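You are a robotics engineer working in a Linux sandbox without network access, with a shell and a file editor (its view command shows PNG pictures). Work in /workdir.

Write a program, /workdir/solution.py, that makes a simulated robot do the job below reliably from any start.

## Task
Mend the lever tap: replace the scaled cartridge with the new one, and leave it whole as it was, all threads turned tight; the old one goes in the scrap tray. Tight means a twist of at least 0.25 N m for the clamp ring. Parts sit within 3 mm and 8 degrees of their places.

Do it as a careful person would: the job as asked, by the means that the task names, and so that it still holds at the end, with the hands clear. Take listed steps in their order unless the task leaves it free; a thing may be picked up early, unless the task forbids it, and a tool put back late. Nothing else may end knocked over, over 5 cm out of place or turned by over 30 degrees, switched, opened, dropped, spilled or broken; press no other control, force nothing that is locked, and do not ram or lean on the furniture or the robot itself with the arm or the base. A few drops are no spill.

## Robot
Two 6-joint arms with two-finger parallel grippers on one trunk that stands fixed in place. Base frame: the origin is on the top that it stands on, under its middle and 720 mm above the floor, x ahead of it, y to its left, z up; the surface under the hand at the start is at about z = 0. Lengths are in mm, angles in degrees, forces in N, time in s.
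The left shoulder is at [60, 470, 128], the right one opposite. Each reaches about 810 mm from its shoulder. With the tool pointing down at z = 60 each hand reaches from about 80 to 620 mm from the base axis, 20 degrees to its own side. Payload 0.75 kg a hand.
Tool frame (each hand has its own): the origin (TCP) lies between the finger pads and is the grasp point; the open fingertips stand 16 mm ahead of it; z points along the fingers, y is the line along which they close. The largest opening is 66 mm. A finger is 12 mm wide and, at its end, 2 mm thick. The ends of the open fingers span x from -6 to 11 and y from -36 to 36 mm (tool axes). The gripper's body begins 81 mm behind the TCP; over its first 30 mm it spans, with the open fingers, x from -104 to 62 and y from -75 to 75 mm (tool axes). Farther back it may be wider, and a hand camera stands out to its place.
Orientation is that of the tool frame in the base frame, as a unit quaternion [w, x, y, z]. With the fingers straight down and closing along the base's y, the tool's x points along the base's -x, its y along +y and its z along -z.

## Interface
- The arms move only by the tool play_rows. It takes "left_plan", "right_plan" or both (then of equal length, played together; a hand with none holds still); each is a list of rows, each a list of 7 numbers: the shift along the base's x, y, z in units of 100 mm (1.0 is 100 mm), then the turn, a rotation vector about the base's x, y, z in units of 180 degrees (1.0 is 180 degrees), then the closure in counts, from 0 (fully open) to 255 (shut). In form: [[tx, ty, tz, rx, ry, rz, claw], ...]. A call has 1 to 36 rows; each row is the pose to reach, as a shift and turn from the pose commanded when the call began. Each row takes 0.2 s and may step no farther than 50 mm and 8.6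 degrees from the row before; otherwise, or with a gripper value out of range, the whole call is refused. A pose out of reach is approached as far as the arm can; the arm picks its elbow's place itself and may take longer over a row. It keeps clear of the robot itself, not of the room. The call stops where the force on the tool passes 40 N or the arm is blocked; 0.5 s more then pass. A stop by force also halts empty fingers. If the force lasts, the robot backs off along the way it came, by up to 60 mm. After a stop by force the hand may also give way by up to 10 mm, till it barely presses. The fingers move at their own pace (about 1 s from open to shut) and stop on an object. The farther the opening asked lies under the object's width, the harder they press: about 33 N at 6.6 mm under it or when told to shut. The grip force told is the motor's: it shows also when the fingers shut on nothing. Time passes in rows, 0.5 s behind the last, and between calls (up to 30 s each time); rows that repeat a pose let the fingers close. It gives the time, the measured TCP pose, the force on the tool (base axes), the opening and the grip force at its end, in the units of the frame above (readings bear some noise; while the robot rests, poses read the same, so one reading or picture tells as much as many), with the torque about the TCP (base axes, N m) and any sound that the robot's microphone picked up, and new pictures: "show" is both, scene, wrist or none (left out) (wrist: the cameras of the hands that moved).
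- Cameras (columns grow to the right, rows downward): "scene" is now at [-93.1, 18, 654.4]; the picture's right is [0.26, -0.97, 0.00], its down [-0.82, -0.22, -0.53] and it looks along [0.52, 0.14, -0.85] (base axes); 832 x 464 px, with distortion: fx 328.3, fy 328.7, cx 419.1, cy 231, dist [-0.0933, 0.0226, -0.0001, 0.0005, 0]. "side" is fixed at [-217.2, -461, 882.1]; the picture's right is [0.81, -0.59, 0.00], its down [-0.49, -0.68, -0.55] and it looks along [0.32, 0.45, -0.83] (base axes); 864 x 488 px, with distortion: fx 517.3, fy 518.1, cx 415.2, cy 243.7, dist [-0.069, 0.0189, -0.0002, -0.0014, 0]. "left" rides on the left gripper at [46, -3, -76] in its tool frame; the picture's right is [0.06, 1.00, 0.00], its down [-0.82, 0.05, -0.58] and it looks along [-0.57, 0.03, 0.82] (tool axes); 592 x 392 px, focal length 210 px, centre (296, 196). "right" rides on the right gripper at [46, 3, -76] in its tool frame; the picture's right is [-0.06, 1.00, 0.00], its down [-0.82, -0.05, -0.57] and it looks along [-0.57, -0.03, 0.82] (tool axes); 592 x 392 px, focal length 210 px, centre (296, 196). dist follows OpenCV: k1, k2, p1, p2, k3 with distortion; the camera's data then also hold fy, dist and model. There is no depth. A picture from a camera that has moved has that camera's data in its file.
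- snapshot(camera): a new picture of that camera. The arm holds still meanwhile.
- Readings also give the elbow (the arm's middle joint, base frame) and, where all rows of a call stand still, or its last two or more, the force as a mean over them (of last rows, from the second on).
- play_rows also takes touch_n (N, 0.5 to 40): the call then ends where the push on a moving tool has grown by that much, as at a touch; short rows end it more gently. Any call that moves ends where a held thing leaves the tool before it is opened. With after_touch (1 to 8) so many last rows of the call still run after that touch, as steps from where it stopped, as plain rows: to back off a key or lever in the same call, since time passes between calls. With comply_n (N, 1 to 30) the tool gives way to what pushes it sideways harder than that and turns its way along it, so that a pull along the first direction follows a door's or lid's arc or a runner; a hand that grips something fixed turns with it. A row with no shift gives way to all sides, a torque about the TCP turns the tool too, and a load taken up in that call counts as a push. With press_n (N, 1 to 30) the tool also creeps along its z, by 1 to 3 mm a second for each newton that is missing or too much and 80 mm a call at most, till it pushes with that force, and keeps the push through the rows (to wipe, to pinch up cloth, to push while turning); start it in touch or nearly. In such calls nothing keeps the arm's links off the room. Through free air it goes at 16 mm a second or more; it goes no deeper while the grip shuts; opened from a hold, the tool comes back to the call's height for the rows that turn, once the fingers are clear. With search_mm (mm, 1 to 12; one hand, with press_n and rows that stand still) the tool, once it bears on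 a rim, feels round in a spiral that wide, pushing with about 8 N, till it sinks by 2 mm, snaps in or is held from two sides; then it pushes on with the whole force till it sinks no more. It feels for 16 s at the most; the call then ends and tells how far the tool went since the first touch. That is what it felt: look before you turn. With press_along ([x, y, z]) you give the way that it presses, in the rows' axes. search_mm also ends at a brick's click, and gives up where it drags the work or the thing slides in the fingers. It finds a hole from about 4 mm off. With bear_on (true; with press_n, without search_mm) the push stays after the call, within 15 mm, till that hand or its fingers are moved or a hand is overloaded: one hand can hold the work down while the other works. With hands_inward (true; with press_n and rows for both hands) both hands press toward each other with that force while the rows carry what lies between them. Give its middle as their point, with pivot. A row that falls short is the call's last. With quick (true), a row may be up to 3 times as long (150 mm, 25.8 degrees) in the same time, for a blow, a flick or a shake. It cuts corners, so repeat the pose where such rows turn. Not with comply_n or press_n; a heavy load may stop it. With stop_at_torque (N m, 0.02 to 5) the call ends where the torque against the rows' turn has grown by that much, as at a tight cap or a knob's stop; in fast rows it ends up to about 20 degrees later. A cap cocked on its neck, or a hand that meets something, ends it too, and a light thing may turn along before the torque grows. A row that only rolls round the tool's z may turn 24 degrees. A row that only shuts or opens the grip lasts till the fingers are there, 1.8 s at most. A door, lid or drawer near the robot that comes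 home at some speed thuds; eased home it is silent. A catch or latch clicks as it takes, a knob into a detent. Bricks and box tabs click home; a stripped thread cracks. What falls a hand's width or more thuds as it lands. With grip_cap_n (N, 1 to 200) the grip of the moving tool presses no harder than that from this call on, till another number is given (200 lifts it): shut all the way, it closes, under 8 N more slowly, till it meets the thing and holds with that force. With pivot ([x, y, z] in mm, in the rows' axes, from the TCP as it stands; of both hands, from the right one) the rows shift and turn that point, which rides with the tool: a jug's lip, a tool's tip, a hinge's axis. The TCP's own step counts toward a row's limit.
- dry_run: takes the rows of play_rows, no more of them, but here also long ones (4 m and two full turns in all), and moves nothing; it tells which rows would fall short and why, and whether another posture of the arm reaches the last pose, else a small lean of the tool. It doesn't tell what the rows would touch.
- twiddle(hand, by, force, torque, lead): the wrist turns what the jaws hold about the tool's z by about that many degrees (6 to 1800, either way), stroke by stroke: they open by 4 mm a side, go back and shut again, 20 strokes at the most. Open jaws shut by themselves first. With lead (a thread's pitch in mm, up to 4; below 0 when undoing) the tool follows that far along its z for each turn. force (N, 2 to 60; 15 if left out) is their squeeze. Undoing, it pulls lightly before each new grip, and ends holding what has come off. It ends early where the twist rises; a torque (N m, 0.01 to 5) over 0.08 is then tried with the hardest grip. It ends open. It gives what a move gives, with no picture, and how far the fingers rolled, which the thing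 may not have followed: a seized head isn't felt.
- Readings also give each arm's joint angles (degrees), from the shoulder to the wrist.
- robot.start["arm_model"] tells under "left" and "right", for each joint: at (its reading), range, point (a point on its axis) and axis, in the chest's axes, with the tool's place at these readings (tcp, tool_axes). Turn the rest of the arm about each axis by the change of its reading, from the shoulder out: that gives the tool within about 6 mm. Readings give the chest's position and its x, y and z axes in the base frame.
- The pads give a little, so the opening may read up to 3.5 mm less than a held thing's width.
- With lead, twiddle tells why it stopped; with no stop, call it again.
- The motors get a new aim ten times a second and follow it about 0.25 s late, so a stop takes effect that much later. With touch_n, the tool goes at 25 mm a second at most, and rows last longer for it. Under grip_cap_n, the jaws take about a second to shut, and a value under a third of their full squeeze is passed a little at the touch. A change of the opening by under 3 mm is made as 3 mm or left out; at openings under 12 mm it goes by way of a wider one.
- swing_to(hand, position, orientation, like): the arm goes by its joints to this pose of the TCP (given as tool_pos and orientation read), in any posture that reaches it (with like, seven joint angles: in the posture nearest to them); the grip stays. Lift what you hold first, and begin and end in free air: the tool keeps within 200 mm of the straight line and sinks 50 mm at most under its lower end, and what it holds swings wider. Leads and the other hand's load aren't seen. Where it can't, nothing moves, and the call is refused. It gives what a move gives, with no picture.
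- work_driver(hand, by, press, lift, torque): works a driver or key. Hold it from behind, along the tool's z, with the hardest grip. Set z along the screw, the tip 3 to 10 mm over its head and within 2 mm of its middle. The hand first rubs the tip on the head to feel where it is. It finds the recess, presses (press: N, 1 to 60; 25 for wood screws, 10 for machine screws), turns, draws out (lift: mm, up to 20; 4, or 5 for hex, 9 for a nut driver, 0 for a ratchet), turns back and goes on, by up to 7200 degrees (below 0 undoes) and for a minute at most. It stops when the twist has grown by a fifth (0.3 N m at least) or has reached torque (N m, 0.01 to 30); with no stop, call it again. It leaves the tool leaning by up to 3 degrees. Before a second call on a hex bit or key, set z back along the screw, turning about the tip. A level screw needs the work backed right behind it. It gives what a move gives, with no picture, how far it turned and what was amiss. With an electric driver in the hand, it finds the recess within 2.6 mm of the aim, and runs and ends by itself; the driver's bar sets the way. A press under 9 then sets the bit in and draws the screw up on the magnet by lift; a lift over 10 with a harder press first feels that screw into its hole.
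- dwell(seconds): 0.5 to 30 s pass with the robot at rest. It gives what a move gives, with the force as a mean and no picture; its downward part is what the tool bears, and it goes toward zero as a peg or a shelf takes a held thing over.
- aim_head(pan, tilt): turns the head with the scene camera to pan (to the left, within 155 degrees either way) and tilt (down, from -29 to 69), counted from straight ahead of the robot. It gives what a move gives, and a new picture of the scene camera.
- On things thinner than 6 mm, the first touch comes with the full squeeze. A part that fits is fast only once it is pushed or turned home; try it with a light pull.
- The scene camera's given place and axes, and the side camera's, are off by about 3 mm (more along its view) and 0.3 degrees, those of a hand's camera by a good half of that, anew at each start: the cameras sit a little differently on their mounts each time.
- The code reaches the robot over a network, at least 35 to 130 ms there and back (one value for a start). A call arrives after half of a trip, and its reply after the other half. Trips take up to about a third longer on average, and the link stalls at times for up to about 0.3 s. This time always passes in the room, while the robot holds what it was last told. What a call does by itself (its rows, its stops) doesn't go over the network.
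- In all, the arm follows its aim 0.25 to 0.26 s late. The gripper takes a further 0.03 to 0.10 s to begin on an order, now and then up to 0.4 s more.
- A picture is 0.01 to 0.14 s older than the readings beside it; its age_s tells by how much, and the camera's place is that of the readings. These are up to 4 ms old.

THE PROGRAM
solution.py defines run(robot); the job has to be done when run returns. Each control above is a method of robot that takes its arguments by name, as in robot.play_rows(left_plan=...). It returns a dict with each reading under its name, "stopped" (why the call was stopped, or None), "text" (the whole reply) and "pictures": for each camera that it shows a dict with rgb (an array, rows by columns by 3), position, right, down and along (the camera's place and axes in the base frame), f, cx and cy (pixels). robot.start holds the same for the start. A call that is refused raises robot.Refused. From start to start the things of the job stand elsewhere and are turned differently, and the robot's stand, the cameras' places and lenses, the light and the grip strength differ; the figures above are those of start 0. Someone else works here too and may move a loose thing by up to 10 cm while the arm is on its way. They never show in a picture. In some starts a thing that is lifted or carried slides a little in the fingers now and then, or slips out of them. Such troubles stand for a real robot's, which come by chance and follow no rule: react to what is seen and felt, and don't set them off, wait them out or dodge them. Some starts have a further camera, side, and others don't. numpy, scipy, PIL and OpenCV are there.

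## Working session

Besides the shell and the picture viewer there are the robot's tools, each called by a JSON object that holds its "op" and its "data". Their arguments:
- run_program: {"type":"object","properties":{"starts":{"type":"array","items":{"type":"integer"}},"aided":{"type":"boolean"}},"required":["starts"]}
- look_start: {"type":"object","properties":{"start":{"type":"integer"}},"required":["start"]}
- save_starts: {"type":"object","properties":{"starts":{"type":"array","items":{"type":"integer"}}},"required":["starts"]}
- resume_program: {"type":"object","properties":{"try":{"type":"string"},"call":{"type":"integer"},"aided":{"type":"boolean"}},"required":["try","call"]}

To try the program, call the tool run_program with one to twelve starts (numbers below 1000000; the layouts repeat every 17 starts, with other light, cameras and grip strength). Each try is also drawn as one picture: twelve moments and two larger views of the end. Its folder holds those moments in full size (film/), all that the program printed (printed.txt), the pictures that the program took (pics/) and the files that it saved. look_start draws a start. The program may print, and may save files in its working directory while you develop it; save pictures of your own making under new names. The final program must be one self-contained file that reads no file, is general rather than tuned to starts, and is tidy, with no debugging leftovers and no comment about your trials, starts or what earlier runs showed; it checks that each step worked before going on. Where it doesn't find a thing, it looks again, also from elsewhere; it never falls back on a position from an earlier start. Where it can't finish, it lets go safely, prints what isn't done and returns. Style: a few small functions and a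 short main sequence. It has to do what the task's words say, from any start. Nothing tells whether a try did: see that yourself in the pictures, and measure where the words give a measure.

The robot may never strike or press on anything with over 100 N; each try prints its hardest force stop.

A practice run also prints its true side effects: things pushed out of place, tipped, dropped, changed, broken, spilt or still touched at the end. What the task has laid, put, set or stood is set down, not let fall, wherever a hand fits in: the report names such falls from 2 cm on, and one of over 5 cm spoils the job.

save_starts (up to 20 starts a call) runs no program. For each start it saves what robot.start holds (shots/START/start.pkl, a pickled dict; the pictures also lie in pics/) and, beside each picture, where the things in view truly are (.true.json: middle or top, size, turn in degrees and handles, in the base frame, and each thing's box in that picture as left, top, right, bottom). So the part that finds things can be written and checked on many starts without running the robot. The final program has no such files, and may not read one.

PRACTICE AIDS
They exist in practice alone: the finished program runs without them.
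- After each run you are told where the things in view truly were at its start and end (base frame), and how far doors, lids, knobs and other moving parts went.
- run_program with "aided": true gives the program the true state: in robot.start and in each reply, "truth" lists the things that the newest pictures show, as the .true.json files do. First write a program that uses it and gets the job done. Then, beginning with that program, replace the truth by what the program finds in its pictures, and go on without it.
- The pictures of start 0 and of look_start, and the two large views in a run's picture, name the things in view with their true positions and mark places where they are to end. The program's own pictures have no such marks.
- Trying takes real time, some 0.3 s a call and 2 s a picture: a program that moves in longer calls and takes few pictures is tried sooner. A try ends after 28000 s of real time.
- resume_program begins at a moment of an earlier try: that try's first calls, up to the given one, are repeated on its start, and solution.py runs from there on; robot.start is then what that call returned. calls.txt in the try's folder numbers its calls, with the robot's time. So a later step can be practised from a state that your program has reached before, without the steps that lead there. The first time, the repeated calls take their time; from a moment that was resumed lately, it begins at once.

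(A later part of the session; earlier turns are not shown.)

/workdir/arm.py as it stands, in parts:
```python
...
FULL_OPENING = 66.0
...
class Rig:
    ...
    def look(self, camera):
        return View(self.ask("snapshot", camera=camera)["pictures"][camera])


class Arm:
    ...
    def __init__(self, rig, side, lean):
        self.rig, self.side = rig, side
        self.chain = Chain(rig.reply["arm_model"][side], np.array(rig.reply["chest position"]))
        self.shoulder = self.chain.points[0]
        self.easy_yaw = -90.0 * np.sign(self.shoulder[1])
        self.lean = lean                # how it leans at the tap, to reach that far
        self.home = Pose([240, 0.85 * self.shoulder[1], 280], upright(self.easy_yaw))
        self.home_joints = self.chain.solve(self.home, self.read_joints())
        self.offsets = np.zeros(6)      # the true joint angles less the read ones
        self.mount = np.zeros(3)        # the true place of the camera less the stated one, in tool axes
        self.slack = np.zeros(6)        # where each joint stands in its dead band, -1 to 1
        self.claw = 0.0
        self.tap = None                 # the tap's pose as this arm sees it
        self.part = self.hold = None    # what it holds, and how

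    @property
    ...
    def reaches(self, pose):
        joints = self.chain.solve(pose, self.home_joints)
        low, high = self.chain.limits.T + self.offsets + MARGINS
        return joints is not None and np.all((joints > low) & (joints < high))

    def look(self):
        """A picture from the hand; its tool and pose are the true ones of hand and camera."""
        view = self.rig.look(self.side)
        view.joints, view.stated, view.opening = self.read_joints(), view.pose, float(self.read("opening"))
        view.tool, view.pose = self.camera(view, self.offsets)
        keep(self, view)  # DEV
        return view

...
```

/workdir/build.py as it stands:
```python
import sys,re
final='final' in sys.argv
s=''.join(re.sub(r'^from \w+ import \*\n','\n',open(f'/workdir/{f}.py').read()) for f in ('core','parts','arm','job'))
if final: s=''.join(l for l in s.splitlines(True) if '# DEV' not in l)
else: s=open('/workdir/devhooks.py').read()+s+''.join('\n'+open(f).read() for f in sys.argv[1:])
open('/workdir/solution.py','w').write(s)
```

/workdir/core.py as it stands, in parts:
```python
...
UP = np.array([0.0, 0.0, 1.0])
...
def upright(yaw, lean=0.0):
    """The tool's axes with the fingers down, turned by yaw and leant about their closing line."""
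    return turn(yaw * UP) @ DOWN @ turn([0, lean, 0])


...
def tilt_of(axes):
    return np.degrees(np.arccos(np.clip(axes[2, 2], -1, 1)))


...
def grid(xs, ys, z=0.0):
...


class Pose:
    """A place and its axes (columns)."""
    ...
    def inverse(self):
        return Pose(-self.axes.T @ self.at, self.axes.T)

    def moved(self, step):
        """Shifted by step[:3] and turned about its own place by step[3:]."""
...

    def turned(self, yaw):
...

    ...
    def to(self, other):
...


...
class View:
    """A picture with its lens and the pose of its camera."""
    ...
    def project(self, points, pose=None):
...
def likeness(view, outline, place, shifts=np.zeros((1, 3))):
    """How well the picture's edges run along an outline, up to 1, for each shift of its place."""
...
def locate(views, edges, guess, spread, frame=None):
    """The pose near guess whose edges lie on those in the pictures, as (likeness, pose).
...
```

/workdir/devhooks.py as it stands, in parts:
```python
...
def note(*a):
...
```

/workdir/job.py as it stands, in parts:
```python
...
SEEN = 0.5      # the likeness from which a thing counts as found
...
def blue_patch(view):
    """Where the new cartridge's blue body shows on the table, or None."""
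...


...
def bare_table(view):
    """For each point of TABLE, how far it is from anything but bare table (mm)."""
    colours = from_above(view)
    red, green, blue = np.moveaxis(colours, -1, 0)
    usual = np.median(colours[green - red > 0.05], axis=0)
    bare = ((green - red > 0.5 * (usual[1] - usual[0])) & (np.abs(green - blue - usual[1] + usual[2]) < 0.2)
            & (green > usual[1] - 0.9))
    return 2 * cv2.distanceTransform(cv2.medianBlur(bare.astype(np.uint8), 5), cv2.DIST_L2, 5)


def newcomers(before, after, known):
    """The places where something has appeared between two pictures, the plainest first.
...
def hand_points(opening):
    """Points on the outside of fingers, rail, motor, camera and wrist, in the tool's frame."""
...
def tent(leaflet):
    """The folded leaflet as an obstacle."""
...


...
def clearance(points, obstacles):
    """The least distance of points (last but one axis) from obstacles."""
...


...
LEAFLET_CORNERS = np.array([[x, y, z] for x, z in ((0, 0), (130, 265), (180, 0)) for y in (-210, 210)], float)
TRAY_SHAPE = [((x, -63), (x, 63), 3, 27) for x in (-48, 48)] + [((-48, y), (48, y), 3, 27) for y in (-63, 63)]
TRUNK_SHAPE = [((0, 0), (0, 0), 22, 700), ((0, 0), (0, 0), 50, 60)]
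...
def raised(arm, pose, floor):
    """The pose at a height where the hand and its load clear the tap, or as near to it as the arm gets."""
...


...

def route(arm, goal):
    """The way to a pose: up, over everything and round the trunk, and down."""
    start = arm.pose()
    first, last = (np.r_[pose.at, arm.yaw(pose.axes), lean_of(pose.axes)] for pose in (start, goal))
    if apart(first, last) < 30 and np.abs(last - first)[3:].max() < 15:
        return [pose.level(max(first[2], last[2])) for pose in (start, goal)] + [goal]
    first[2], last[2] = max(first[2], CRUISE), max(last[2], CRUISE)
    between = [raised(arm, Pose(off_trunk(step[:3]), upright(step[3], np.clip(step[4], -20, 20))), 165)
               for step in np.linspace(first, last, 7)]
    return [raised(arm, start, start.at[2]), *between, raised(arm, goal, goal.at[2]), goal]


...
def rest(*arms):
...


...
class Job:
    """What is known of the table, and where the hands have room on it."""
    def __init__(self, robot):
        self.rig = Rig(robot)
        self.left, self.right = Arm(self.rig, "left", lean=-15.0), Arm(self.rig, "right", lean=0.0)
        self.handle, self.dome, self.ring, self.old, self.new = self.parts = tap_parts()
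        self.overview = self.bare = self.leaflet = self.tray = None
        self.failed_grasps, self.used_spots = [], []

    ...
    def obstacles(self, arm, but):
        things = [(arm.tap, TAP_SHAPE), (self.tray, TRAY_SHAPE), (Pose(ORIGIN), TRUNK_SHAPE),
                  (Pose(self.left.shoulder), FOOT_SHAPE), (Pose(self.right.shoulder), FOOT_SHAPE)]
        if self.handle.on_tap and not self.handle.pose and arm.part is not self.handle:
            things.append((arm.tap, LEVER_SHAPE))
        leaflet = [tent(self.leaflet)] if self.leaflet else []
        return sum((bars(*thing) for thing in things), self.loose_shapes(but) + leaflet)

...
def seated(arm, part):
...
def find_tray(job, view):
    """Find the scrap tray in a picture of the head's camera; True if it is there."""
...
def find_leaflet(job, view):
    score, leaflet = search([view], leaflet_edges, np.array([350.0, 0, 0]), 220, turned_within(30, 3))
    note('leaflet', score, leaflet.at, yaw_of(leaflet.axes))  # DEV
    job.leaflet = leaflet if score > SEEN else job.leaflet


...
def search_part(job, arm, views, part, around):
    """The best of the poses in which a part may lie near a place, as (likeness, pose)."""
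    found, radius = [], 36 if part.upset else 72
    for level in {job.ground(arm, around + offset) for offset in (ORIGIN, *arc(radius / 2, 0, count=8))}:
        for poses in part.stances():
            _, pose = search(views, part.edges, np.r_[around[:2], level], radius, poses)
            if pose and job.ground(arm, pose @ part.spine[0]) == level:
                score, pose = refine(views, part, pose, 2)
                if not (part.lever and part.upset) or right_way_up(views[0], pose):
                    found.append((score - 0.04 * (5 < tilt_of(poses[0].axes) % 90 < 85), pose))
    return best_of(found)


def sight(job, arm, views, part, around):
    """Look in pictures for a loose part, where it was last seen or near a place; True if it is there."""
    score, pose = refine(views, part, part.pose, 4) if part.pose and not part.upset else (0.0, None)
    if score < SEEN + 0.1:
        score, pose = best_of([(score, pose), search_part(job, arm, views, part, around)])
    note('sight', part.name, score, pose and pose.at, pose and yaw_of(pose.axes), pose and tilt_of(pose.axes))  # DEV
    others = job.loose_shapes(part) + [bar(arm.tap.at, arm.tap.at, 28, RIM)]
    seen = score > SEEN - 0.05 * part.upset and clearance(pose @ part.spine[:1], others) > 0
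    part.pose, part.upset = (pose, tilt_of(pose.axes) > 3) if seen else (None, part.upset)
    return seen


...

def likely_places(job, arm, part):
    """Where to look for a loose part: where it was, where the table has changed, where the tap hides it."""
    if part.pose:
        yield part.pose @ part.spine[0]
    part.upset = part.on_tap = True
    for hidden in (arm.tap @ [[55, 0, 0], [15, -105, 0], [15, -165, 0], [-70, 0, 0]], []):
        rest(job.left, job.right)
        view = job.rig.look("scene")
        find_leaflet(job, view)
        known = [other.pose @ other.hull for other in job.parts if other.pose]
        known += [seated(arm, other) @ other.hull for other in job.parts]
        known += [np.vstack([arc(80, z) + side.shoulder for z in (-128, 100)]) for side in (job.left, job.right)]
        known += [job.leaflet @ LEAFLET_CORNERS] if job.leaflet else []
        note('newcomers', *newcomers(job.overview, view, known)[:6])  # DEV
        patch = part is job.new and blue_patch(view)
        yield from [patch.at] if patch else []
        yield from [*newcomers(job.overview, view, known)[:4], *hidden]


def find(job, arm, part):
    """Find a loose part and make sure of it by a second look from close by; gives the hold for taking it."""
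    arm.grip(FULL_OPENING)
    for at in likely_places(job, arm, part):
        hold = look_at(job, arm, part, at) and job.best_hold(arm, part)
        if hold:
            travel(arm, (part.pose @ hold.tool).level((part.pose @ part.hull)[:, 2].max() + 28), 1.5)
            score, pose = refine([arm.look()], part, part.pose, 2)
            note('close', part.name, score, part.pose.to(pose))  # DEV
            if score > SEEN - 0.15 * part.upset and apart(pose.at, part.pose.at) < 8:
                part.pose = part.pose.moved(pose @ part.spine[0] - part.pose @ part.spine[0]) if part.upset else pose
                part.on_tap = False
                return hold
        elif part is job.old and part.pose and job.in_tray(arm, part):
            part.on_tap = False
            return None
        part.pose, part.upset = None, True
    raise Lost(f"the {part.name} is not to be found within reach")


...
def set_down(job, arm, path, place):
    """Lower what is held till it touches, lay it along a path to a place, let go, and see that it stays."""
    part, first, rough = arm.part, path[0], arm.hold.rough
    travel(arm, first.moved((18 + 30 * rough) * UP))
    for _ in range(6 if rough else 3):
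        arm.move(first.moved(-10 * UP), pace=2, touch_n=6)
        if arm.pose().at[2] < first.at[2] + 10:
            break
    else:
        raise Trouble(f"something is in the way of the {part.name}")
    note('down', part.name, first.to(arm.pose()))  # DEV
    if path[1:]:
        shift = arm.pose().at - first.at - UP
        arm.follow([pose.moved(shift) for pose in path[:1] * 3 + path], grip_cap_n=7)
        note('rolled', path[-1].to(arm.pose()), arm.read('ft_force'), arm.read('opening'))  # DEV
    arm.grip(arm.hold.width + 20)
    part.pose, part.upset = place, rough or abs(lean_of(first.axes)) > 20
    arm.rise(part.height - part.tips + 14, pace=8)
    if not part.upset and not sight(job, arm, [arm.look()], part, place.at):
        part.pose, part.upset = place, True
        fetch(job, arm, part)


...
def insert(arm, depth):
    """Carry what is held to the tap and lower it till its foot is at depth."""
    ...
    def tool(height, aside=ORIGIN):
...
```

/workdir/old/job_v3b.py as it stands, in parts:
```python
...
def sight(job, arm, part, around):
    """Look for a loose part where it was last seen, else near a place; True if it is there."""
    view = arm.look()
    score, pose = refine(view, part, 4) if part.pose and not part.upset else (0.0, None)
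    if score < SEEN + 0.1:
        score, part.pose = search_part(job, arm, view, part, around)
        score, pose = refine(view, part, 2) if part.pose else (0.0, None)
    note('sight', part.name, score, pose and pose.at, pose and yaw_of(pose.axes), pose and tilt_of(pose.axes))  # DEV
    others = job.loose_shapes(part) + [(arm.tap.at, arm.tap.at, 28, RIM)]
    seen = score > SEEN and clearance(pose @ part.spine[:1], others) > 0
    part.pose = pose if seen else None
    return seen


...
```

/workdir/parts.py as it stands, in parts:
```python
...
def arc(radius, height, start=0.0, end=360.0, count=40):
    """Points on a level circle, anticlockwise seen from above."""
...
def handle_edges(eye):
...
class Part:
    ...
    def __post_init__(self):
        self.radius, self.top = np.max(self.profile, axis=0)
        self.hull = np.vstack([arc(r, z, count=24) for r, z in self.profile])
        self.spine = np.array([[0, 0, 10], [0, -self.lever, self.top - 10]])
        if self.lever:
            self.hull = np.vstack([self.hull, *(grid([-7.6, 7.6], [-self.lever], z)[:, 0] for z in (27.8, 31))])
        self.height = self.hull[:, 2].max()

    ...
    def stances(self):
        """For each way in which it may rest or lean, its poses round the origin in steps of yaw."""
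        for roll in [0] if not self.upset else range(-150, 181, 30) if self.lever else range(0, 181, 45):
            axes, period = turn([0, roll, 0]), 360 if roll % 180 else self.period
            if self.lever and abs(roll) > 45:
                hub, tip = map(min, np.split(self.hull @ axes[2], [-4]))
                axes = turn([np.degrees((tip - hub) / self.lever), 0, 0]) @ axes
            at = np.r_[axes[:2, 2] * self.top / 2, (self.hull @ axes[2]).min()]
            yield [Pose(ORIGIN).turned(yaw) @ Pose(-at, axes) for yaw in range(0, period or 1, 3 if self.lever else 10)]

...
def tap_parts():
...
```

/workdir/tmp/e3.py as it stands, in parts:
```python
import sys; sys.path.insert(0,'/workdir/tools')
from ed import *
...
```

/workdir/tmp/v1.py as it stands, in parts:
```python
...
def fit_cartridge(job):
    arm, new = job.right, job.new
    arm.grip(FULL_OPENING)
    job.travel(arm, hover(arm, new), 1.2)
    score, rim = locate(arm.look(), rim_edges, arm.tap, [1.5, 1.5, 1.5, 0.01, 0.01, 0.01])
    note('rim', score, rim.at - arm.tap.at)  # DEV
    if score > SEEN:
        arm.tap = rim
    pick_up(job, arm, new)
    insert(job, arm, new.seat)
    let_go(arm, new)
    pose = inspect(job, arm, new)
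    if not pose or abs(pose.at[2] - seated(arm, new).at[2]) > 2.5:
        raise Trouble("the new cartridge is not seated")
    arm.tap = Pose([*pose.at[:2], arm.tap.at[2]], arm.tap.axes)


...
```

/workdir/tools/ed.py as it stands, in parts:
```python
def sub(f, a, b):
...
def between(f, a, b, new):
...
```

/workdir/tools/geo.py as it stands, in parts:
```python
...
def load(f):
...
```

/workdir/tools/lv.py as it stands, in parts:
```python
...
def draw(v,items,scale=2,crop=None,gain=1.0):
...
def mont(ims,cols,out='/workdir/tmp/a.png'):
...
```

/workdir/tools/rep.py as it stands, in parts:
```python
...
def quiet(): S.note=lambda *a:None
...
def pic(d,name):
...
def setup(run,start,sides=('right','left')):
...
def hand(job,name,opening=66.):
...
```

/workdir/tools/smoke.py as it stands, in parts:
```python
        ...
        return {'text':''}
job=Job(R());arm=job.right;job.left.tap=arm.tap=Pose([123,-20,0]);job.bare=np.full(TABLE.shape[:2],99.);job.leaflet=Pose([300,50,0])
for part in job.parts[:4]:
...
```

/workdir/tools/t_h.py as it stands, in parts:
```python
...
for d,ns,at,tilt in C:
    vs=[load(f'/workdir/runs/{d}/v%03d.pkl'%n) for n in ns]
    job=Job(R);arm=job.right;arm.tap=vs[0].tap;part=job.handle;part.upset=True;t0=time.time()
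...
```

View /workdir/tmp/a.png

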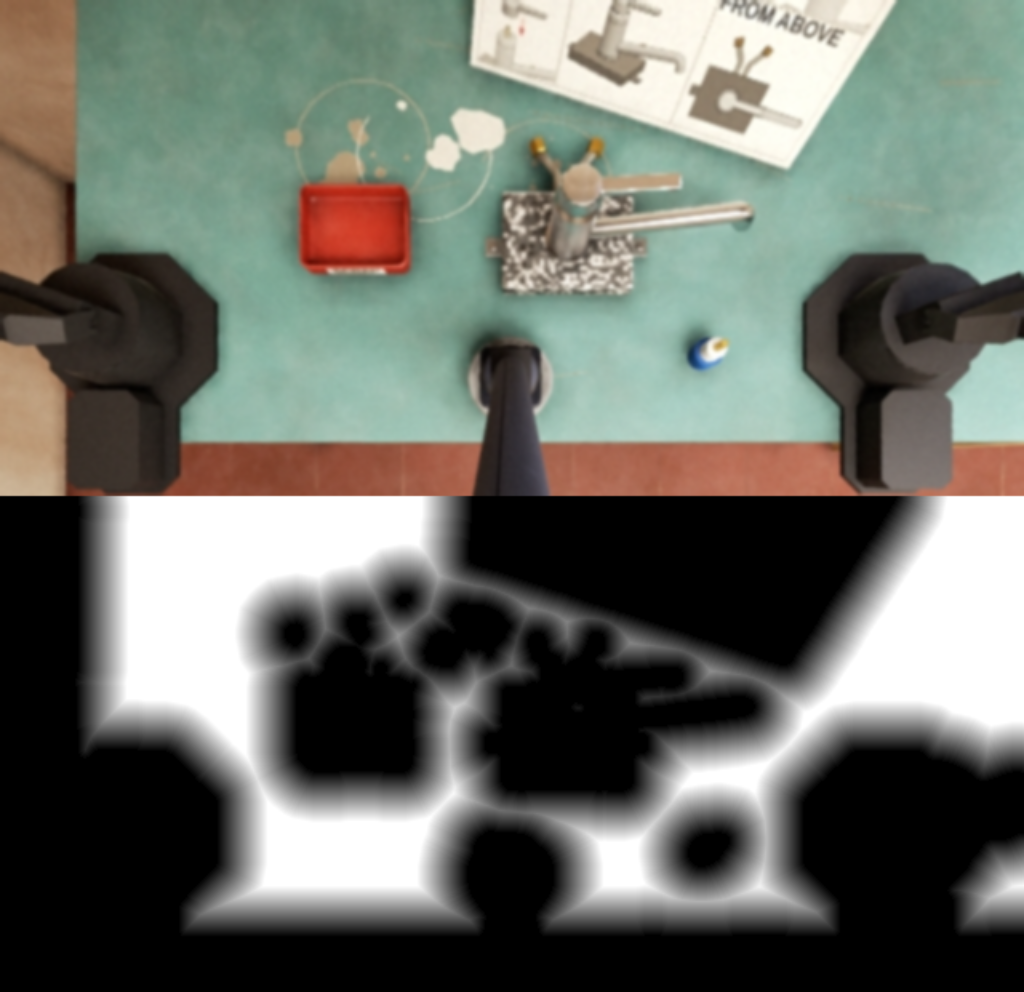

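```bash
cd /workdir; cat > tmp/e4.py <<'EOF'
import sys; sys.path.insert(0,'/workdir/tools')
from ed import *
# leaflet known to the arms; routes keep off it
sub('arm.py','''        self.part = self.hold = None    # what it holds, and how
''','''        self.leaflet = None             # the leaflet's pose
        self.part = self.hold = None    # what it holds, and how
''')
sub('job.py','''def route(arm, goal):
    """The way to a pose: up, over everything and round the trunk, and down."""''','''def off_leaflet(arm, pose):
    """The pose, drawn back toward the leaflet's front till the hand has room."""
    while arm.leaflet and clearance(pose @ hand_points(FULL_OPENING), [tent(arm.leaflet)]) < 35:
        pose = pose.moved(-10 * arm.leaflet.axes[:, 0])
    return pose


def route(arm, goal):
    """The way to a pose: up, over everything and round trunk and leaflet, and down."""''')
sub('job.py','''    return [raised(arm, start, start.at[2]), *between, raised(arm, goal, goal.at[2]), goal]
''','''    between[1:-1] = [off_leaflet(arm, pose) for pose in between[1:-1]]
    return [raised(arm, start, start.at[2]), *between, raised(arm, goal, goal.at[2]), goal]
''')
sub('job.py','self.overview = self.bare = self.leaflet = self.tray = None','self.overview = self.bare = self.tray = None')
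sub('job.py','leaflet = [tent(self.leaflet)] if self.leaflet else []','leaflet = [tent(arm.leaflet)] if arm.leaflet else []')
sub('job.py','''    job.leaflet = leaflet if score > SEEN else job.leaflet
''','''    if score > SEEN:
        job.left.leaflet = job.right.leaflet = leaflet
''')
# the grid's border is no table
sub('job.py','''    return 2 * cv2.distanceTransform(cv2.medianBlur(bare.astype(np.uint8), 5), cv2.DIST_L2, 5)
''','''    bare = np.pad(cv2.medianBlur(bare.astype(np.uint8), 5)[1:-1, 1:-1], 1)
    return 2 * cv2.distanceTransform(bare, cv2.DIST_L2, 5)
''')
# the handle is searched for about its middle
sub('parts.py','''        self.spine = np.array([[0, 0, 10], [0, -self.lever, self.top - 10]])
''','''        self.spine = np.array([[0, 0, 10], [0, -self.lever, self.top - 10]])
        self.middle = np.array([0, -0.38 * self.lever, self.top / 2])
''')
sub('parts.py','at = np.r_[axes[:2, 2] * self.top / 2, (self.hull @ axes[2]).min()]','at = np.r_[axes[:2] @ self.middle, (self.hull @ axes[2]).min()]')
sub('job.py','found, radius = [], 36 if part.upset else 72','found, radius = [], 36 + 0.13 * part.lever if part.upset else 72')
sub('job.py','seen = score > SEEN - 0.05 * part.upset and','seen = score > SEEN and')
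sub('job.py','if score > SEEN - 0.15 * part.upset and','if score > SEEN - 0.05 * part.upset and')
sub('job.py','not sight(job, arm, [arm.look()], part, place.at):','not sight(job, arm, [arm.look()], part, place @ part.middle):')
between('job.py','def likely_places(','def find(job','''def known_things(job, arm, part, view):
    """The corners of the things in a picture of the head's camera that are not the part sought."""
    find_leaflet(job, view)
    known = [other.pose @ other.hull for other in job.parts if other.pose]
    known += [seated(arm, other) @ other.hull for other in job.parts]
    known += [np.vstack([arc(80, z) + side.shoulder for z in (-128, 100)]) for side in (job.left, job.right)]
    if arm.leaflet:
        known.append(arm.leaflet @ LEAFLET_CORNERS)
    if part is not job.old and find_tray(job, view):
        known.append(job.tray @ TRAY_CORNERS)
    return known


def likely_places(job, arm, part):
    """Where to look for a loose part: where it was, where the table has changed, where the tap hides it."""
    if part.pose:
        yield part.pose @ part.middle
    part.upset = part.on_tap = True
    for hidden in (arm.tap @ [[55, 0, 0], [15, -105, 0], [15, -165, 0], [-70, 0, 0]], []):
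        rest(job.left, job.right)
        view = job.rig.look("scene")
        patch = part is job.new and blue_patch(view)
        if patch:
            yield patch.at
        note('newcomers', *newcomers(job.overview, view, known_things(job, arm, part, view))[:6])  # DEV
        yield from [*newcomers(job.overview, view, known_things(job, arm, part, view))[:4], *hidden]


''')
sub('job.py','TRAY_SHAPE =','''TRAY_CORNERS = np.array([[x, y, z] for x in (-50, 50) for y in (-65, 65) for z in (0, 27)], float)
TRAY_SHAPE =''')
sub('tools/smoke.py','job.leaflet=','arm.leaflet=')
EOF
python3 tmp/e4.py; grep -n "leaflet" job.py | grep -v "^.*def " | head -30; python3 build.py; cd tools; cat > t80c.py <<'EOF'
from rep import *
import time
job=setup('038',80);arm=job.right
job.old.pose=Pose([188,290,4]);h=job.handle;h.upset=True
view=View(pic(job.d,'424_scene'))
n=newcomers(job.overview,view,known_things(job,arm,h,view));print(n)
views=[hand(job,k) for k in ('428_right','431_right')]
for around in (n[0],np.array([124,-234,0.])):
    t=time.time();s,pose=search_part(job,arm,views,h,around);print(s,pose.at,tilt_of(pose.axes),time.time()-t)
EOF
python3 t80c.py
```

```text
88:    """The folded leaflet as an obstacle."""
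90:        x, y, z = np.moveaxis(leaflet.inverse() @ points, -1, 0)
131:    """The pose, drawn back toward the leaflet's front till the hand has room."""
132:    while arm.leaflet and clearance(pose @ hand_points(FULL_OPENING), [tent(arm.leaflet)]) < 35:
133:        pose = pose.moved(-10 * arm.leaflet.axes[:, 0])
138:    """The way to a pose: up, over everything and round trunk and leaflet, and down."""
146:    between[1:-1] = [off_leaflet(arm, pose) for pose in between[1:-1]]
230:        leaflet = [tent(arm.leaflet)] if arm.leaflet else []
231:        return sum((bars(*thing) for thing in things), self.loose_shapes(but) + leaflet)
318:    score, leaflet = search([view], leaflet_edges, np.array([350.0, 0, 0]), 220, turned_within(30, 3))
319:    note('leaflet', score, leaflet.at, yaw_of(leaflet.axes))  # DEV
321:        job.left.leaflet = job.right.leaflet = leaflet
325:    """Find tap, tray, leaflet, new cartridge and bare table with the head's camera."""
333:            find_leaflet(job, view)
459:    find_leaflet(job, view)
463:    if arm.leaflet:
464:        known.append(arm.leaflet @ LEAFLET_CORNERS)
    tray 0.90 [184.0 292.1 -0.7] 0.18
    leaflet 0.92 [347.3 -35.2 0.4] -16.81
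    cal right [-3.7 -0.5 1.9] [-0.6 -0.2 -0.3 2.5 -0.2 0.7] [170.6 32.7 0.0] [[0.63, 0.74], [0.61, 0.82], [0.56, 0.67], [0.65, 0.65]]
    cal left [0.1 0.3 1.1] [-1.0 0.7 -0.8 3.2 -0.3 -3.3] [174.2 23.4 0.0] [[0.74, 0.79], [0.76, 0.75], [0.74, 0.58], [0.7, 0.58]]
    leaflet 0.92 [347.0 -35.1 0.5] -16.74
    tray 0.90 [184.1 292.0 -0.7] 0.24
[[ 142. -302.    0.]
 [  44.  -36.    0.]
 [ 284.   10.    0.]]
0.6887181392355501 [ 123.5 -233.8   -0.1] 0.0002107576172441917 41.86190748214722
0.6878583390134816 [ 123.5 -233.8   -0.1] 0.0002158241159212502 39.6956262588501
```

```bash
cd /workdir/tools; cat > t_route.py <<'EOF'
from rep import *
quiet()
tot=[]
for k in range(17):
    s0=pickle.load(open(f'/workdir/shots/{k}/start.pkl','rb'))
    T={t['name']:t for f in glob.glob(f'/workdir/shots/{k}/pics/*.true.json') for t in json.load(open(f))['things']}
    class R: start=s0
    job=Job(R());arm=job.right;arm.tap=Pose([*T['dome cover']['centre'][:2],0]);L=T['lever tap leaflet']
    leaf=Pose([*L['centre'][:2],0]).turned(L['yaw']+90);leaf=leaf.moved(-96*leaf.axes[:,0])
    start=Pose([*arm.tap.at[:2],195],upright(90));arm.pose=lambda:start
    job.handle.on_tap=False
    res={}
    for mode in (None,leaf):
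        arm.leaflet=leaf;obs=job.obstacles(arm,None);arm.leaflet=mode;r=[]
        for at in grid(np.arange(160,460,40),np.arange(-600,-60,40),18).reshape(-1,3):
            g=Pose(at,upright(90))
            if clearance(g@hand_points(66),obs)<5 or not arm.reaches(g): continue
            way=[start]+route(arm,g)
            room=min(clearance(a.moved(a.to(b)*f)@hand_points(50),[tent(leaf)]) for a,b in zip(way,way[1:]) for f in np.arange(0,1,.1))
            r.append((room,all(map(arm.reaches,way)),*at[:2]))
        res[mode is not None]=np.array(r)
    print(k,len(r),*['min %5.1f n<5 %2d unreach %2d |'%(r[:,0].min(),(r[:,0]<5).sum(),(r[:,1]==0).sum()) for r in res.values()])
EOF
python3 t_route.py
```

```text
0 62 min   7.0 n<5  0 unreach  0 | min   8.0 n<5  0 unreach  0 |
1 24 min -28.0 n<5 10 unreach  0 | min  -1.1 n<5  3 unreach  0 |
2 60 min  -5.0 n<5  3 unreach  0 | min   2.1 n<5  1 unreach  0 |
3 56 min  13.8 n<5  0 unreach  0 | min  13.8 n<5  0 unreach  0 |
4 36 min   3.7 n<5  1 unreach  0 | min  13.0 n<5  0 unreach  0 |
5 22 min -24.6 n<5  8 unreach  0 | min  -1.7 n<5  2 unreach  0 |
6 36 min -10.7 n<5  4 unreach  0 | min   1.7 n<5  1 unreach  0 |
7 42 min  13.2 n<5  0 unreach  0 | min  13.2 n<5  0 unreach  0 |
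8 67 min  -1.6 n<5  2 unreach  0 | min  -0.9 n<5  1 unreach  0 |
9 68 min  -5.3 n<5  6 unreach  0 | min   1.1 n<5  2 unreach  0 |
10 25 min -11.9 n<5  5 unreach  0 | min   3.4 n<5  1 unreach  0 |
11 58 min  14.5 n<5  0 unreach  0 | min  14.5 n<5  0 unreach  0 |
12 44 min -10.9 n<5  8 unreach  0 | min   2.3 n<5  1 unreach  0 |
13 63 min  11.2 n<5  0 unreach  0 | min  11.2 n<5  0 unreach  0 |
14 65 min   8.3 n<5  0 unreach  0 | min   8.3 n<5  0 unreach  0 |
15 53 min  15.3 n<5  0 unreach  0 | min  15.3 n<5  0 unreach  0 |
16 27 min -20.8 n<5 10 unreach  0 | min  -0.6 n<5  3 unreach  0 |
```

```bash
cd /workdir; python3 tools/lint.py; python3 build.py; (cd tools; python3 smoke.py | tail -2); for f in core parts arm job; do cp $f.py old/${f}_v4e.py; done
```

```text
1627 lines
unused local leaflet_edges {'eye'}
unused local rim_edges {'eye'}
unused local hexagon_edges {'eye'}
long function run 24
undefined set()
174 functions
old cartridge 135 hold 180 90 False | lay 9 40 z 42 44 4.9s
old cartridge 180 hold -90 130 False | lay 16 40 z 17 44 4.8s
```

{"op": "run_program", "data": {"starts": [80,73,81,82,83,84,85,86,87,88,89,90]}}

```text
start 80: the program ran to its end; ended at 828 s after 484 calls; force stops 0; side effects: none; picture: runs/040_start80/film.png
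truly, at the start (base frame, mm): new cartridge middle [62.0, -56.0, 37.0], turned 88.0 degrees; dome cover middle [173.0, 30.0, 113.0], turned -90.0 degrees; tap handle middle [173.0, -7.0, 139.0], turned -90.0 degrees; tap scrap top [188.0, 290.0, 4.0], turned -90.0 degrees; scrap tray middle [188.0, 290.0, 14.0], turned -90.0 degrees; lever tap leaflet middle [443.0, -62.0, 133.0], turned -107.0 degrees
truly, at the end (base frame, mm): new cartridge middle [173.0, 30.0, 104.0], turned 78.0 degrees; clamp ring middle [173.0, 30.0, 106.0], turned 62.0 degrees; dome cover middle [173.0, 30.0, 113.0], turned -91.0 degrees; tap handle middle [172.0, -7.0, 139.0], turned -91.0 degrees; scaled cartridge middle [187.0, 290.0, 41.0], turned -87.0 degrees; tap scrap top [188.0, 290.0, 4.0], turned -90.0 degrees; scrap tray middle [188.0, 290.0, 14.0], turned -90.0 degrees; lever tap leaflet middle [443.0, -62.0, 133.0], turned -107.0 degrees
The tap is mended.

start 73: the program ran to its end; ended at 608 s after 365 calls; force stops 0; side effects: none; picture: runs/040_start73/film.png
truly, at the start (base frame, mm): new cartridge middle [35.0, -240.0, 37.0], turned -94.0 degrees; dome cover middle [173.0, -70.0, 113.0], turned -90.0 degrees; tap handle middle [173.0, -107.0, 139.0], turned -90.0 degrees; tap scrap top [188.0, 190.0, 4.0], turned -90.0 degrees; lever tap leaflet middle [427.0, -179.0, 133.0], turned -108.0 degrees; scrap tray middle [188.0, 190.0, 14.0], turned -90.0 degrees
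truly, at the end (base frame, mm): new cartridge middle [173.0, -70.0, 104.0], turned -93.0 degrees; clamp ring middle [173.0, -70.0, 106.0], turned 62.0 degrees; dome cover middle [173.0, -70.0, 113.0], turned -109.0 degrees; tap handle middle [173.0, -107.0, 139.0], turned -90.0 degrees; scaled cartridge middle [190.0, 189.0, 41.0], turned -89.0 degrees; tap scrap top [188.0, 190.0, 4.0], turned -90.0 degrees; lever tap leaflet middle [427.0, -179.0, 133.0], turned -108.0 degrees; scrap tray middle [188.0, 190.0, 14.0], turned -90.0 degrees
The tap is mended.

start 81: the program ran to its end; ended at 670 s after 405 calls; force stops 0; side effects: none; picture: runs/040_start81/film.png
truly, at the start (base frame, mm): new cartridge middle [47.0, -322.0, 37.0], turned 55.0 degrees; dome cover middle [123.0, 30.0, 113.0], turned -90.0 degrees; tap handle middle [123.0, -7.0, 139.0], turned -90.0 degrees; tap scrap top [138.0, 290.0, 4.0], turned -90.0 degrees; lever tap leaflet middle [417.0, -19.0, 133.0], turned -84.0 degrees; scrap tray middle [138.0, 290.0, 14.0], turned -90.0 degrees
truly, at the end (base frame, mm): new cartridge middle [123.0, 30.0, 104.0], turned 57.0 degrees; clamp ring middle [123.0, 30.0, 106.0], turned 60.0 degrees; dome cover middle [123.0, 30.0, 113.0], turned -89.0 degrees; tap handle middle [122.0, -7.0, 139.0], turned -91.0 degrees; scaled cartridge middle [135.0, 290.0, 41.0], turned -89.0 degrees; tap scrap top [138.0, 290.0, 4.0], turned -90.0 degrees; scrap tray middle [138.0, 290.0, 14.0], turned -90.0 degrees
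The tap is mended.

start 82: the program ran to its end; ended at 659 s after 408 calls; force stops 0; side effects: none; picture: runs/040_start82/film.png
truly, at the start (base frame, mm): new cartridge middle [110.0, -265.0, 37.0], turned 172.0 degrees; dome cover middle [173.0, -20.0, 113.0], turned -90.0 degrees; tap handle middle [173.0, -57.0, 139.0], turned -90.0 degrees; tap scrap top [188.0, 240.0, 4.0], turned -90.0 degrees; lever tap leaflet middle [479.0, 18.0, 133.0], turned -75.0 degrees; scrap tray middle [188.0, 240.0, 14.0], turned -90.0 degrees
truly, at the end (base frame, mm): new cartridge middle [173.0, -20.0, 104.0], turned 173.0 degrees; clamp ring middle [173.0, -20.0, 106.0], turned 2.0 degrees; dome cover middle [173.0, -20.0, 113.0], turned -92.0 degrees; tap handle middle [172.0, -57.0, 139.0], turned -91.0 degrees; scaled cartridge middle [188.0, 239.0, 41.0], turned -87.0 degrees; tap scrap top [188.0, 240.0, 4.0], turned -90.0 degrees; scrap tray middle [188.0, 240.0, 14.0], turned -90.0 degrees
The tap is mended.

start 83: the program ran to its end; ended at 667 s after 405 calls; force stops 0; side effects: none; picture: runs/040_start83/film.png
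truly, at the start (base frame, mm): new cartridge middle [212.0, -251.0, 37.0], turned -8.0 degrees; dome cover middle [173.0, -20.0, 113.0], turned -90.0 degrees; tap handle middle [173.0, -57.0, 139.0], turned -90.0 degrees; tap scrap top [188.0, 240.0, 4.0], turned -90.0 degrees; lever tap leaflet middle [454.0, -74.0, 133.0], turned -74.0 degrees; scrap tray middle [188.0, 240.0, 14.0], turned -90.0 degrees
truly, at the end (base frame, mm): new cartridge middle [173.0, -20.0, 104.0], turned -16.0 degrees; clamp ring middle [173.0, -20.0, 106.0], turned -59.0 degrees; dome cover middle [173.0, -20.0, 113.0], turned -90.0 degrees; tap handle middle [172.0, -57.0, 139.0], turned -91.0 degrees; scaled cartridge middle [188.0, 244.0, 41.0], turned -87.0 degrees; tap scrap top [188.0, 240.0, 4.0], turned -90.0 degrees; scrap tray middle [188.0, 240.0, 14.0], turned -90.0 degrees; lever tap leaflet middle [454.0, -74.0, 133.0], turned -74.0 degrees
The tap is mended.

start 84: the program ran to its end; ended at 578 s after 361 calls; force stops 0; side effects: none; picture: runs/040_start84/film.png
truly, at the start (base frame, mm): new cartridge middle [152.0, -268.0, 37.0], turned -152.0 degrees; dome cover middle [123.0, -70.0, 113.0], turned -90.0 degrees; tap handle middle [123.0, -107.0, 139.0], turned -90.0 degrees; tap scrap top [138.0, 190.0, 4.0], turned -90.0 degrees; lever tap leaflet middle [390.0, -139.0, 133.0], turned -102.0 degrees
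truly, at the end (base frame, mm): new cartridge middle [123.0, -70.0, 104.0], turned 148.0 degrees; clamp ring middle [123.0, -70.0, 106.0], turned 62.0 degrees; dome cover middle [123.0, -70.0, 113.0], turned -88.0 degrees; tap handle middle [122.0, -107.0, 139.0], turned -91.0 degrees; scaled cartridge middle [136.0, 190.0, 41.0], turned -88.0 degrees; tap scrap top [138.0, 190.0, 4.0], turned -90.0 degrees; scrap tray middle [138.0, 190.0, 14.0], turned -90.0 degrees; lever tap leaflet middle [390.0, -139.0, 133.0], turned -102.0 degrees
The tap is mended.

start 85: the program ran to its end; ended at 606 s after 379 calls; force stops 0; side effects: none; picture: runs/040_start85/film.png
truly, at the start (base frame, mm): new cartridge middle [101.0, -281.0, 37.0], turned 159.0 degrees; dome cover middle [123.0, -20.0, 113.0], turned -90.0 degrees; tap handle middle [123.0, -57.0, 139.0], turned -90.0 degrees; tap scrap top [138.0, 240.0, 4.0], turned -90.0 degrees; lever tap leaflet middle [383.0, 50.0, 133.0], turned -79.0 degrees; scrap tray middle [138.0, 240.0, 14.0], turned -90.0 degrees
truly, at the end (base frame, mm): new cartridge middle [123.0, -20.0, 104.0], turned 160.0 degrees; clamp ring middle [123.0, -20.0, 106.0], turned 61.0 degrees; dome cover middle [123.0, -20.0, 113.0], turned -89.0 degrees; tap handle middle [122.0, -57.0, 139.0], turned -91.0 degrees; scaled cartridge middle [135.0, 238.0, 41.0], turned -85.0 degrees; tap scrap top [138.0, 240.0, 4.0], turned -90.0 degrees; scrap tray middle [138.0, 240.0, 14.0], turned -90.0 degrees; lever tap leaflet middle [383.0, 50.0, 133.0], turned -79.0 degrees
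The tap is mended.

start 86: the program ran to its end; ended at 620 s after 400 calls; force stops 0; side effects: none; picture: runs/040_start86/film.png
truly, at the start (base frame, mm): new cartridge middle [25.0, -99.0, 37.0], turned 123.0 degrees; dome cover middle [123.0, -20.0, 113.0], turned -90.0 degrees; tap handle middle [123.0, -57.0, 139.0], turned -90.0 degrees; tap scrap top [138.0, 240.0, 4.0], turned -90.0 degrees; lever tap leaflet middle [408.0, -171.0, 133.0], turned -110.0 degrees; scrap tray middle [138.0, 240.0, 14.0], turned -90.0 degrees
truly, at the end (base frame, mm): new cartridge middle [123.0, -20.0, 104.0], turned -98.0 degrees; clamp ring middle [123.0, -20.0, 106.0], turned 2.0 degrees; dome cover middle [123.0, -20.0, 113.0], turned -90.0 degrees; tap handle middle [123.0, -57.0, 139.0], turned -91.0 degrees; scaled cartridge middle [137.0, 240.0, 41.0], turned -89.0 degrees; tap scrap top [138.0, 240.0, 4.0], turned -90.0 degrees; scrap tray middle [138.0, 240.0, 14.0], turned -90.0 degrees; lever tap leaflet middle [408.0, -171.0, 133.0], turned -110.0 degrees
The tap is mended.

start 87: the program ran to its end; ended at 723 s after 426 calls; force stops 0; side effects: none; picture: runs/040_start87/film.png
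truly, at the start (base frame, mm): new cartridge middle [13.0, -119.0, 37.0], turned -159.0 degrees; dome cover middle [123.0, 30.0, 113.0], turned -90.0 degrees; tap handle middle [123.0, -7.0, 139.0], turned -90.0 degrees; tap scrap top [138.0, 290.0, 4.0], turned -90.0 degrees; lever tap leaflet middle [379.0, 25.0, 133.0], turned -88.0 degrees; scrap tray middle [138.0, 290.0, 14.0], turned -90.0 degrees
truly, at the end (base frame, mm): new cartridge middle [123.0, 30.0, 104.0], turned -37.0 degrees; clamp ring middle [123.0, 30.0, 106.0], turned -59.0 degrees; dome cover middle [123.0, 30.0, 113.0], turned -101.0 degrees; tap handle middle [122.0, -7.0, 139.0], turned -91.0 degrees; scaled cartridge middle [137.0, 289.0, 41.0], turned -90.0 degrees; tap scrap top [138.0, 290.0, 4.0], turned -90.0 degrees; scrap tray middle [138.0, 290.0, 14.0], turned -90.0 degrees; lever tap leaflet middle [379.0, 25.0, 133.0], turned -88.0 degrees
The tap is mended.

start 88: the program ran to its end; ended at 636 s after 369 calls; force stops 0; side effects: none; picture: runs/040_start88/film.png
truly, at the start (base frame, mm): new cartridge middle [256.0, -117.0, 37.0], turned 107.0 degrees; dome cover middle [173.0, -20.0, 113.0], turned -90.0 degrees; tap handle middle [173.0, -57.0, 139.0], turned -90.0 degrees; tap scrap top [188.0, 240.0, 4.0], turned -90.0 degrees; lever tap leaflet middle [483.0, 18.0, 133.0], turned -96.0 degrees; scrap tray middle [188.0, 240.0, 14.0], turned -90.0 degrees
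truly, at the end (base frame, mm): new cartridge middle [173.0, -20.0, 104.0], turned 147.0 degrees; clamp ring middle [173.0, -20.0, 106.0], turned -59.0 degrees; dome cover middle [173.0, -20.0, 113.0], turned -92.0 degrees; tap handle middle [172.0, -57.0, 139.0], turned -91.0 degrees; scaled cartridge middle [186.0, 237.0, 41.0], turned -89.0 degrees; tap scrap top [188.0, 240.0, 4.0], turned -90.0 degrees; scrap tray middle [188.0, 240.0, 14.0], turned -90.0 degrees
The tap is mended.

start 89: the program ran to its end; ended at 684 s after 424 calls; force stops 0; side effects: none; picture: runs/040_start89/film.png
truly, at the start (base frame, mm): new cartridge middle [102.0, -348.0, 37.0], turned 30.0 degrees; dome cover middle [173.0, -20.0, 113.0], turned -90.0 degrees; tap handle middle [173.0, -57.0, 139.0], turned -90.0 degrees; tap scrap top [188.0, 240.0, 4.0], turned -90.0 degrees; lever tap leaflet middle [419.0, -133.0, 133.0], turned -86.0 degrees; scrap tray middle [188.0, 240.0, 14.0], turned -90.0 degrees
truly, at the end (base frame, mm): new cartridge middle [173.0, -20.0, 104.0], turned 37.0 degrees; clamp ring middle [173.0, -20.0, 106.0], turned -58.0 degrees; dome cover middle [173.0, -20.0, 113.0], turned -89.0 degrees; tap handle middle [172.0, -57.0, 139.0], turned -91.0 degrees; scaled cartridge middle [189.0, 240.0, 41.0], turned -88.0 degrees; tap scrap top [188.0, 240.0, 4.0], turned -90.0 degrees; scrap tray middle [188.0, 240.0, 14.0], turned -90.0 degrees; lever tap leaflet middle [419.0, -133.0, 133.0], turned -86.0 degrees
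The tap is mended.

start 90: the program ran to its end; ended at 625 s after 373 calls; force stops 0; side effects: none; picture: runs/040_start90/film.png
truly, at the start (base frame, mm): new cartridge middle [35.0, -240.0, 37.0], turned -94.0 degrees; dome cover middle [173.0, -70.0, 113.0], turned -90.0 degrees; tap handle middle [173.0, -107.0, 139.0], turned -90.0 degrees; tap scrap top [188.0, 190.0, 4.0], turned -90.0 degrees; lever tap leaflet middle [427.0, -179.0, 133.0], turned -108.0 degrees
truly, at the end (base frame, mm): new cartridge middle [173.0, -70.0, 104.0], turned -98.0 degrees; clamp ring middle [173.0, -70.0, 106.0], turned 61.0 degrees; dome cover middle [173.0, -70.0, 113.0], turned -92.0 degrees; tap handle middle [174.0, -107.0, 139.0], turned -89.0 degrees; scaled cartridge middle [188.0, 187.0, 41.0], turned -90.0 degrees; tap scrap top [188.0, 190.0, 4.0], turned -90.0 degrees; lever tap leaflet middle [427.0, -179.0, 133.0], turned -108.0 degrees; scrap tray middle [188.0, 190.0, 14.0], turned -90.0 degrees
The tap is mended.
```

```bash
cd /workdir; python3 build.py final; cp solution.py old/solution_v4e_final.py; python3 build.py; for s in 80 73 81 82 83 84 85 86 87 88 89 90; do echo "--- $s"; grep -E "TROUBLE|newcomers|regrip missed|parking.* [2-9] [-0-9.]+ again|>>.*(thud|limit|blocked|crack)" runs/040_start$s/log.txt | cut -c1-150; done; python3 - <<'EOF'
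import glob,re,numpy as np,collections
S=collections.defaultdict(list)
for f in sorted(glob.glob('runs/03[67]_*/log.txt')+glob.glob('runs/040_*/log.txt')):
    cnt=collections.Counter()
    for l in open(f):
        m=re.match(r'#\d+ (inspect|held|close|sight|survey|tray below|tray|leaflet) ?(\D*) (-?[\d.]+) ',l)
        if m: S[m[1],m[2]].append((float(m[3]),f[5:16]))
        m=re.match(r'#\d+ entry (\D*) \[',l)
        if m: cnt[m[1]]+=1
    for k,v in cnt.items(): S['entries',k].append((-v,f[5:16]))
for k in sorted(S):
    v=sorted(S[k]);print(k,len(v),[x[0] for x in v[:9]],v[0][1],'median',v[len(v)//2][0])
EOF
```

```text
--- 80
--- 73
--- 81
--- 82
--- 83
--- 84
--- 85
--- 86
--- 87
--- 88
--- 89
--- 90
('close', 'clamp ring') 33 [0.02, 0.07, 0.85, 0.85, 0.86, 0.86, 0.86, 0.87, 0.89] 036_start58 median 0.91
('close', 'dome cover') 32 [0.7, 0.7, 0.71, 0.72, 0.72, 0.73, 0.74, 0.74, 0.74] 036_start57 median 0.77
('close', 'handle') 37 [0.01, 0.03, 0.54, 0.56, 0.56, 0.58, 0.58, 0.58, 0.59] 036_start61 median 0.61
('close', 'new cartridge') 33 [0.78, 0.79, 0.81, 0.82, 0.82, 0.82, 0.83, 0.83, 0.83] 037_start33 median 0.84
('close', 'old cartridge') 2 [0.64, 0.65] 036_start57 median 0.65
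('entries', 'clamp ring') 31 [-3, -2, -2, -2, -2, -2, -2, -1, -1] 036_start63 median -1
('entries', 'dome cover') 31 [-3, -2, -1, -1, -1, -1, -1, -1, -1] 040_start80 median -1
('entries', 'handle') 31 [-7, -3, -2, -1, -1, -1, -1, -1, -1] 037_start33 median -1
('entries', 'new cartridge') 31 [-4, -3, -2, -2, -1, -1, -1, -1, -1] 037_start46 median -1
('held', 'clamp ring') 39 [0.59, 0.59, 0.59, 0.62, 0.62, 0.63, 0.63, 0.65, 0.66] 036_start59 median 0.7
('held', 'dome cover') 34 [0.74, 0.74, 0.76, 0.77, 0.77, 0.78, 0.78, 0.78, 0.78] 036_start59 median 0.81
('held', 'handle') 40 [0.46, 0.46, 0.46, 0.47, 0.47, 0.47, 0.48, 0.49, 0.5] 036_start67 median 0.52
('held', 'new cartridge') 38 [0.67, 0.73, 0.73, 0.75, 0.75, 0.75, 0.76, 0.76, 0.76] 036_start61 median 0.78
('inspect', 'clamp ring') 62 [0.59, 0.59, 0.6, 0.61, 0.61, 0.62, 0.62, 0.62, 0.63] 037_start33 median 0.71
('inspect', 'dome cover') 93 [0.67, 0.68, 0.68, 0.68, 0.68, 0.68, 0.68, 0.68, 0.68] 037_start42 median 0.73
('inspect', 'handle') 93 [0.56, 0.57, 0.57, 0.58, 0.58, 0.58, 0.58, 0.59, 0.59] 040_start73 median 0.62
('inspect', 'new cartridge') 31 [0.82, 0.83, 0.83, 0.84, 0.84, 0.84, 0.84, 0.84, 0.84] 036_start57 median 0.87
('inspect', 'old cartridge') 31 [0.61, 0.62, 0.66, 0.67, 0.68, 0.68, 0.68, 0.7, 0.7] 037_start33 median 0.74
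('leaflet', '') 38 [0.78, 0.81, 0.81, 0.82, 0.84, 0.84, 0.84, 0.85, 0.85] 036_start66 median 0.91
('sight', 'clamp ring') 64 [0.85, 0.85, 0.87, 0.87, 0.87, 0.87, 0.88, 0.89, 0.89] 040_start84 median 0.93
('sight', 'dome cover') 64 [0.48, 0.66, 0.66, 0.71, 0.71, 0.71, 0.71, 0.72, 0.72] 036_start63 median 0.77
('sight', 'handle') 70 [0.56, 0.56, 0.57, 0.58, 0.59, 0.59, 0.59, 0.59, 0.59] 037_start25 median 0.63
('sight', 'new cartridge') 35 [0.73, 0.76, 0.78, 0.79, 0.79, 0.8, 0.81, 0.82, 0.82] 036_start66 median 0.87
('sight', 'old cartridge') 33 [0.54, 0.62, 0.65, 0.66, 0.67, 0.68, 0.69, 0.69, 0.69] 036_start57 median 0.71
('survey', '') 31 [0.58, 0.6, 0.62, 0.62, 0.62, 0.62, 0.62, 0.62, 0.63] 036_start64 median 0.64
('tray', '') 32 [0.9, 0.9, 0.9, 0.9, 0.9, 0.91, 0.91, 0.91, 0.91] 036_start57 median 0.92
('tray below', '') 31 [0.44, 0.56, 0.58, 0.59, 0.59, 0.61, 0.61, 0.62, 0.63] 036_start61 median 0.64
```

```bash
cd /workdir/tools; cat > t_hm.py <<'EOF'
from lv import *
import glob,re,collections
h=tap_parts()[0]
D=collections.defaultdict(list);ims=collections.defaultdict(list)
for f in sorted(glob.glob('/workdir/runs/03[67]_*/log.txt')+glob.glob('/workdir/runs/040_*/log.txt')):
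    last=None
    for l in open(f):
        m=re.match(r'#(\d+) (inspect|held|close|sight) handle (-?[\d.]+) \[(.*?)\] (\S+)',l)
        if not m or float(m[3])<0.3: continue
        v=load(f[:-7]+'v%03d.pkl'%int(m[1]));a=np.array(m[4].split(),float)
        if m[2]=='inspect': pose=Pose(v.tap.at+123*UP+a).turned(float(m[5]))
        elif m[2]=='sight': pose=last=Pose(a).turned(float(m[5]))
        elif m[2]=='close': pose=last.moved(a)
        else: pose=locate([v],h.edges,v.tool@v.held,[2,.15,2.5,.3,2.5,3],v.tool@Pose([4,0,11]))[1]
        D[m[2]].append((v,pose,float(m[3])))
pickle.dump({k:[(v.d,(p.at,p.axes),s) for v,p,s in L] for k,L in D.items()},open('/workdir/tmp/hm.pkl','wb'))
out=[]
for k,L in D.items():
    sc=np.array([[likeness(v,[e],p)[0] for e in handle_edges(p.inverse()@v.pose.at)] for v,p,s in L])
    print(k,len(L),'mean',np.array2string(sc.mean(0),precision=2),'min',np.array2string(sc.min(0),precision=2))
    for v,p,s in sorted(L,key=lambda e:e[2])[:3]:
        c=v.project(p@[0,-20,15]);w=150 if k=='held' else 100
        x0,y0=int(np.clip(c[0]-w,0,592-2*w)),int(np.clip(c[1]-w,0,392-2*w))
        im=cv2.resize(draw(v,[(handle_edges,p)],2,(x0,y0,x0+2*w,y0+2*w)),(400,400));cv2.putText(im,'%s %.2f'%(k,s),(3,14),0,.5,(0,0,255));out.append(im)
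mont(out,3)
EOF
python3 t_hm.py
```

```text
inspect 93 mean [0.81 0.3  0.55 0.55] min [0.67 0.09 0.4  0.39]
sight 70 mean [0.82 0.12 0.67 0.64] min [ 0.66 -0.1   0.52  0.45]
held 40 mean [0.71 0.27 0.43 0.42] min [ 0.42 -0.    0.16  0.05]
```

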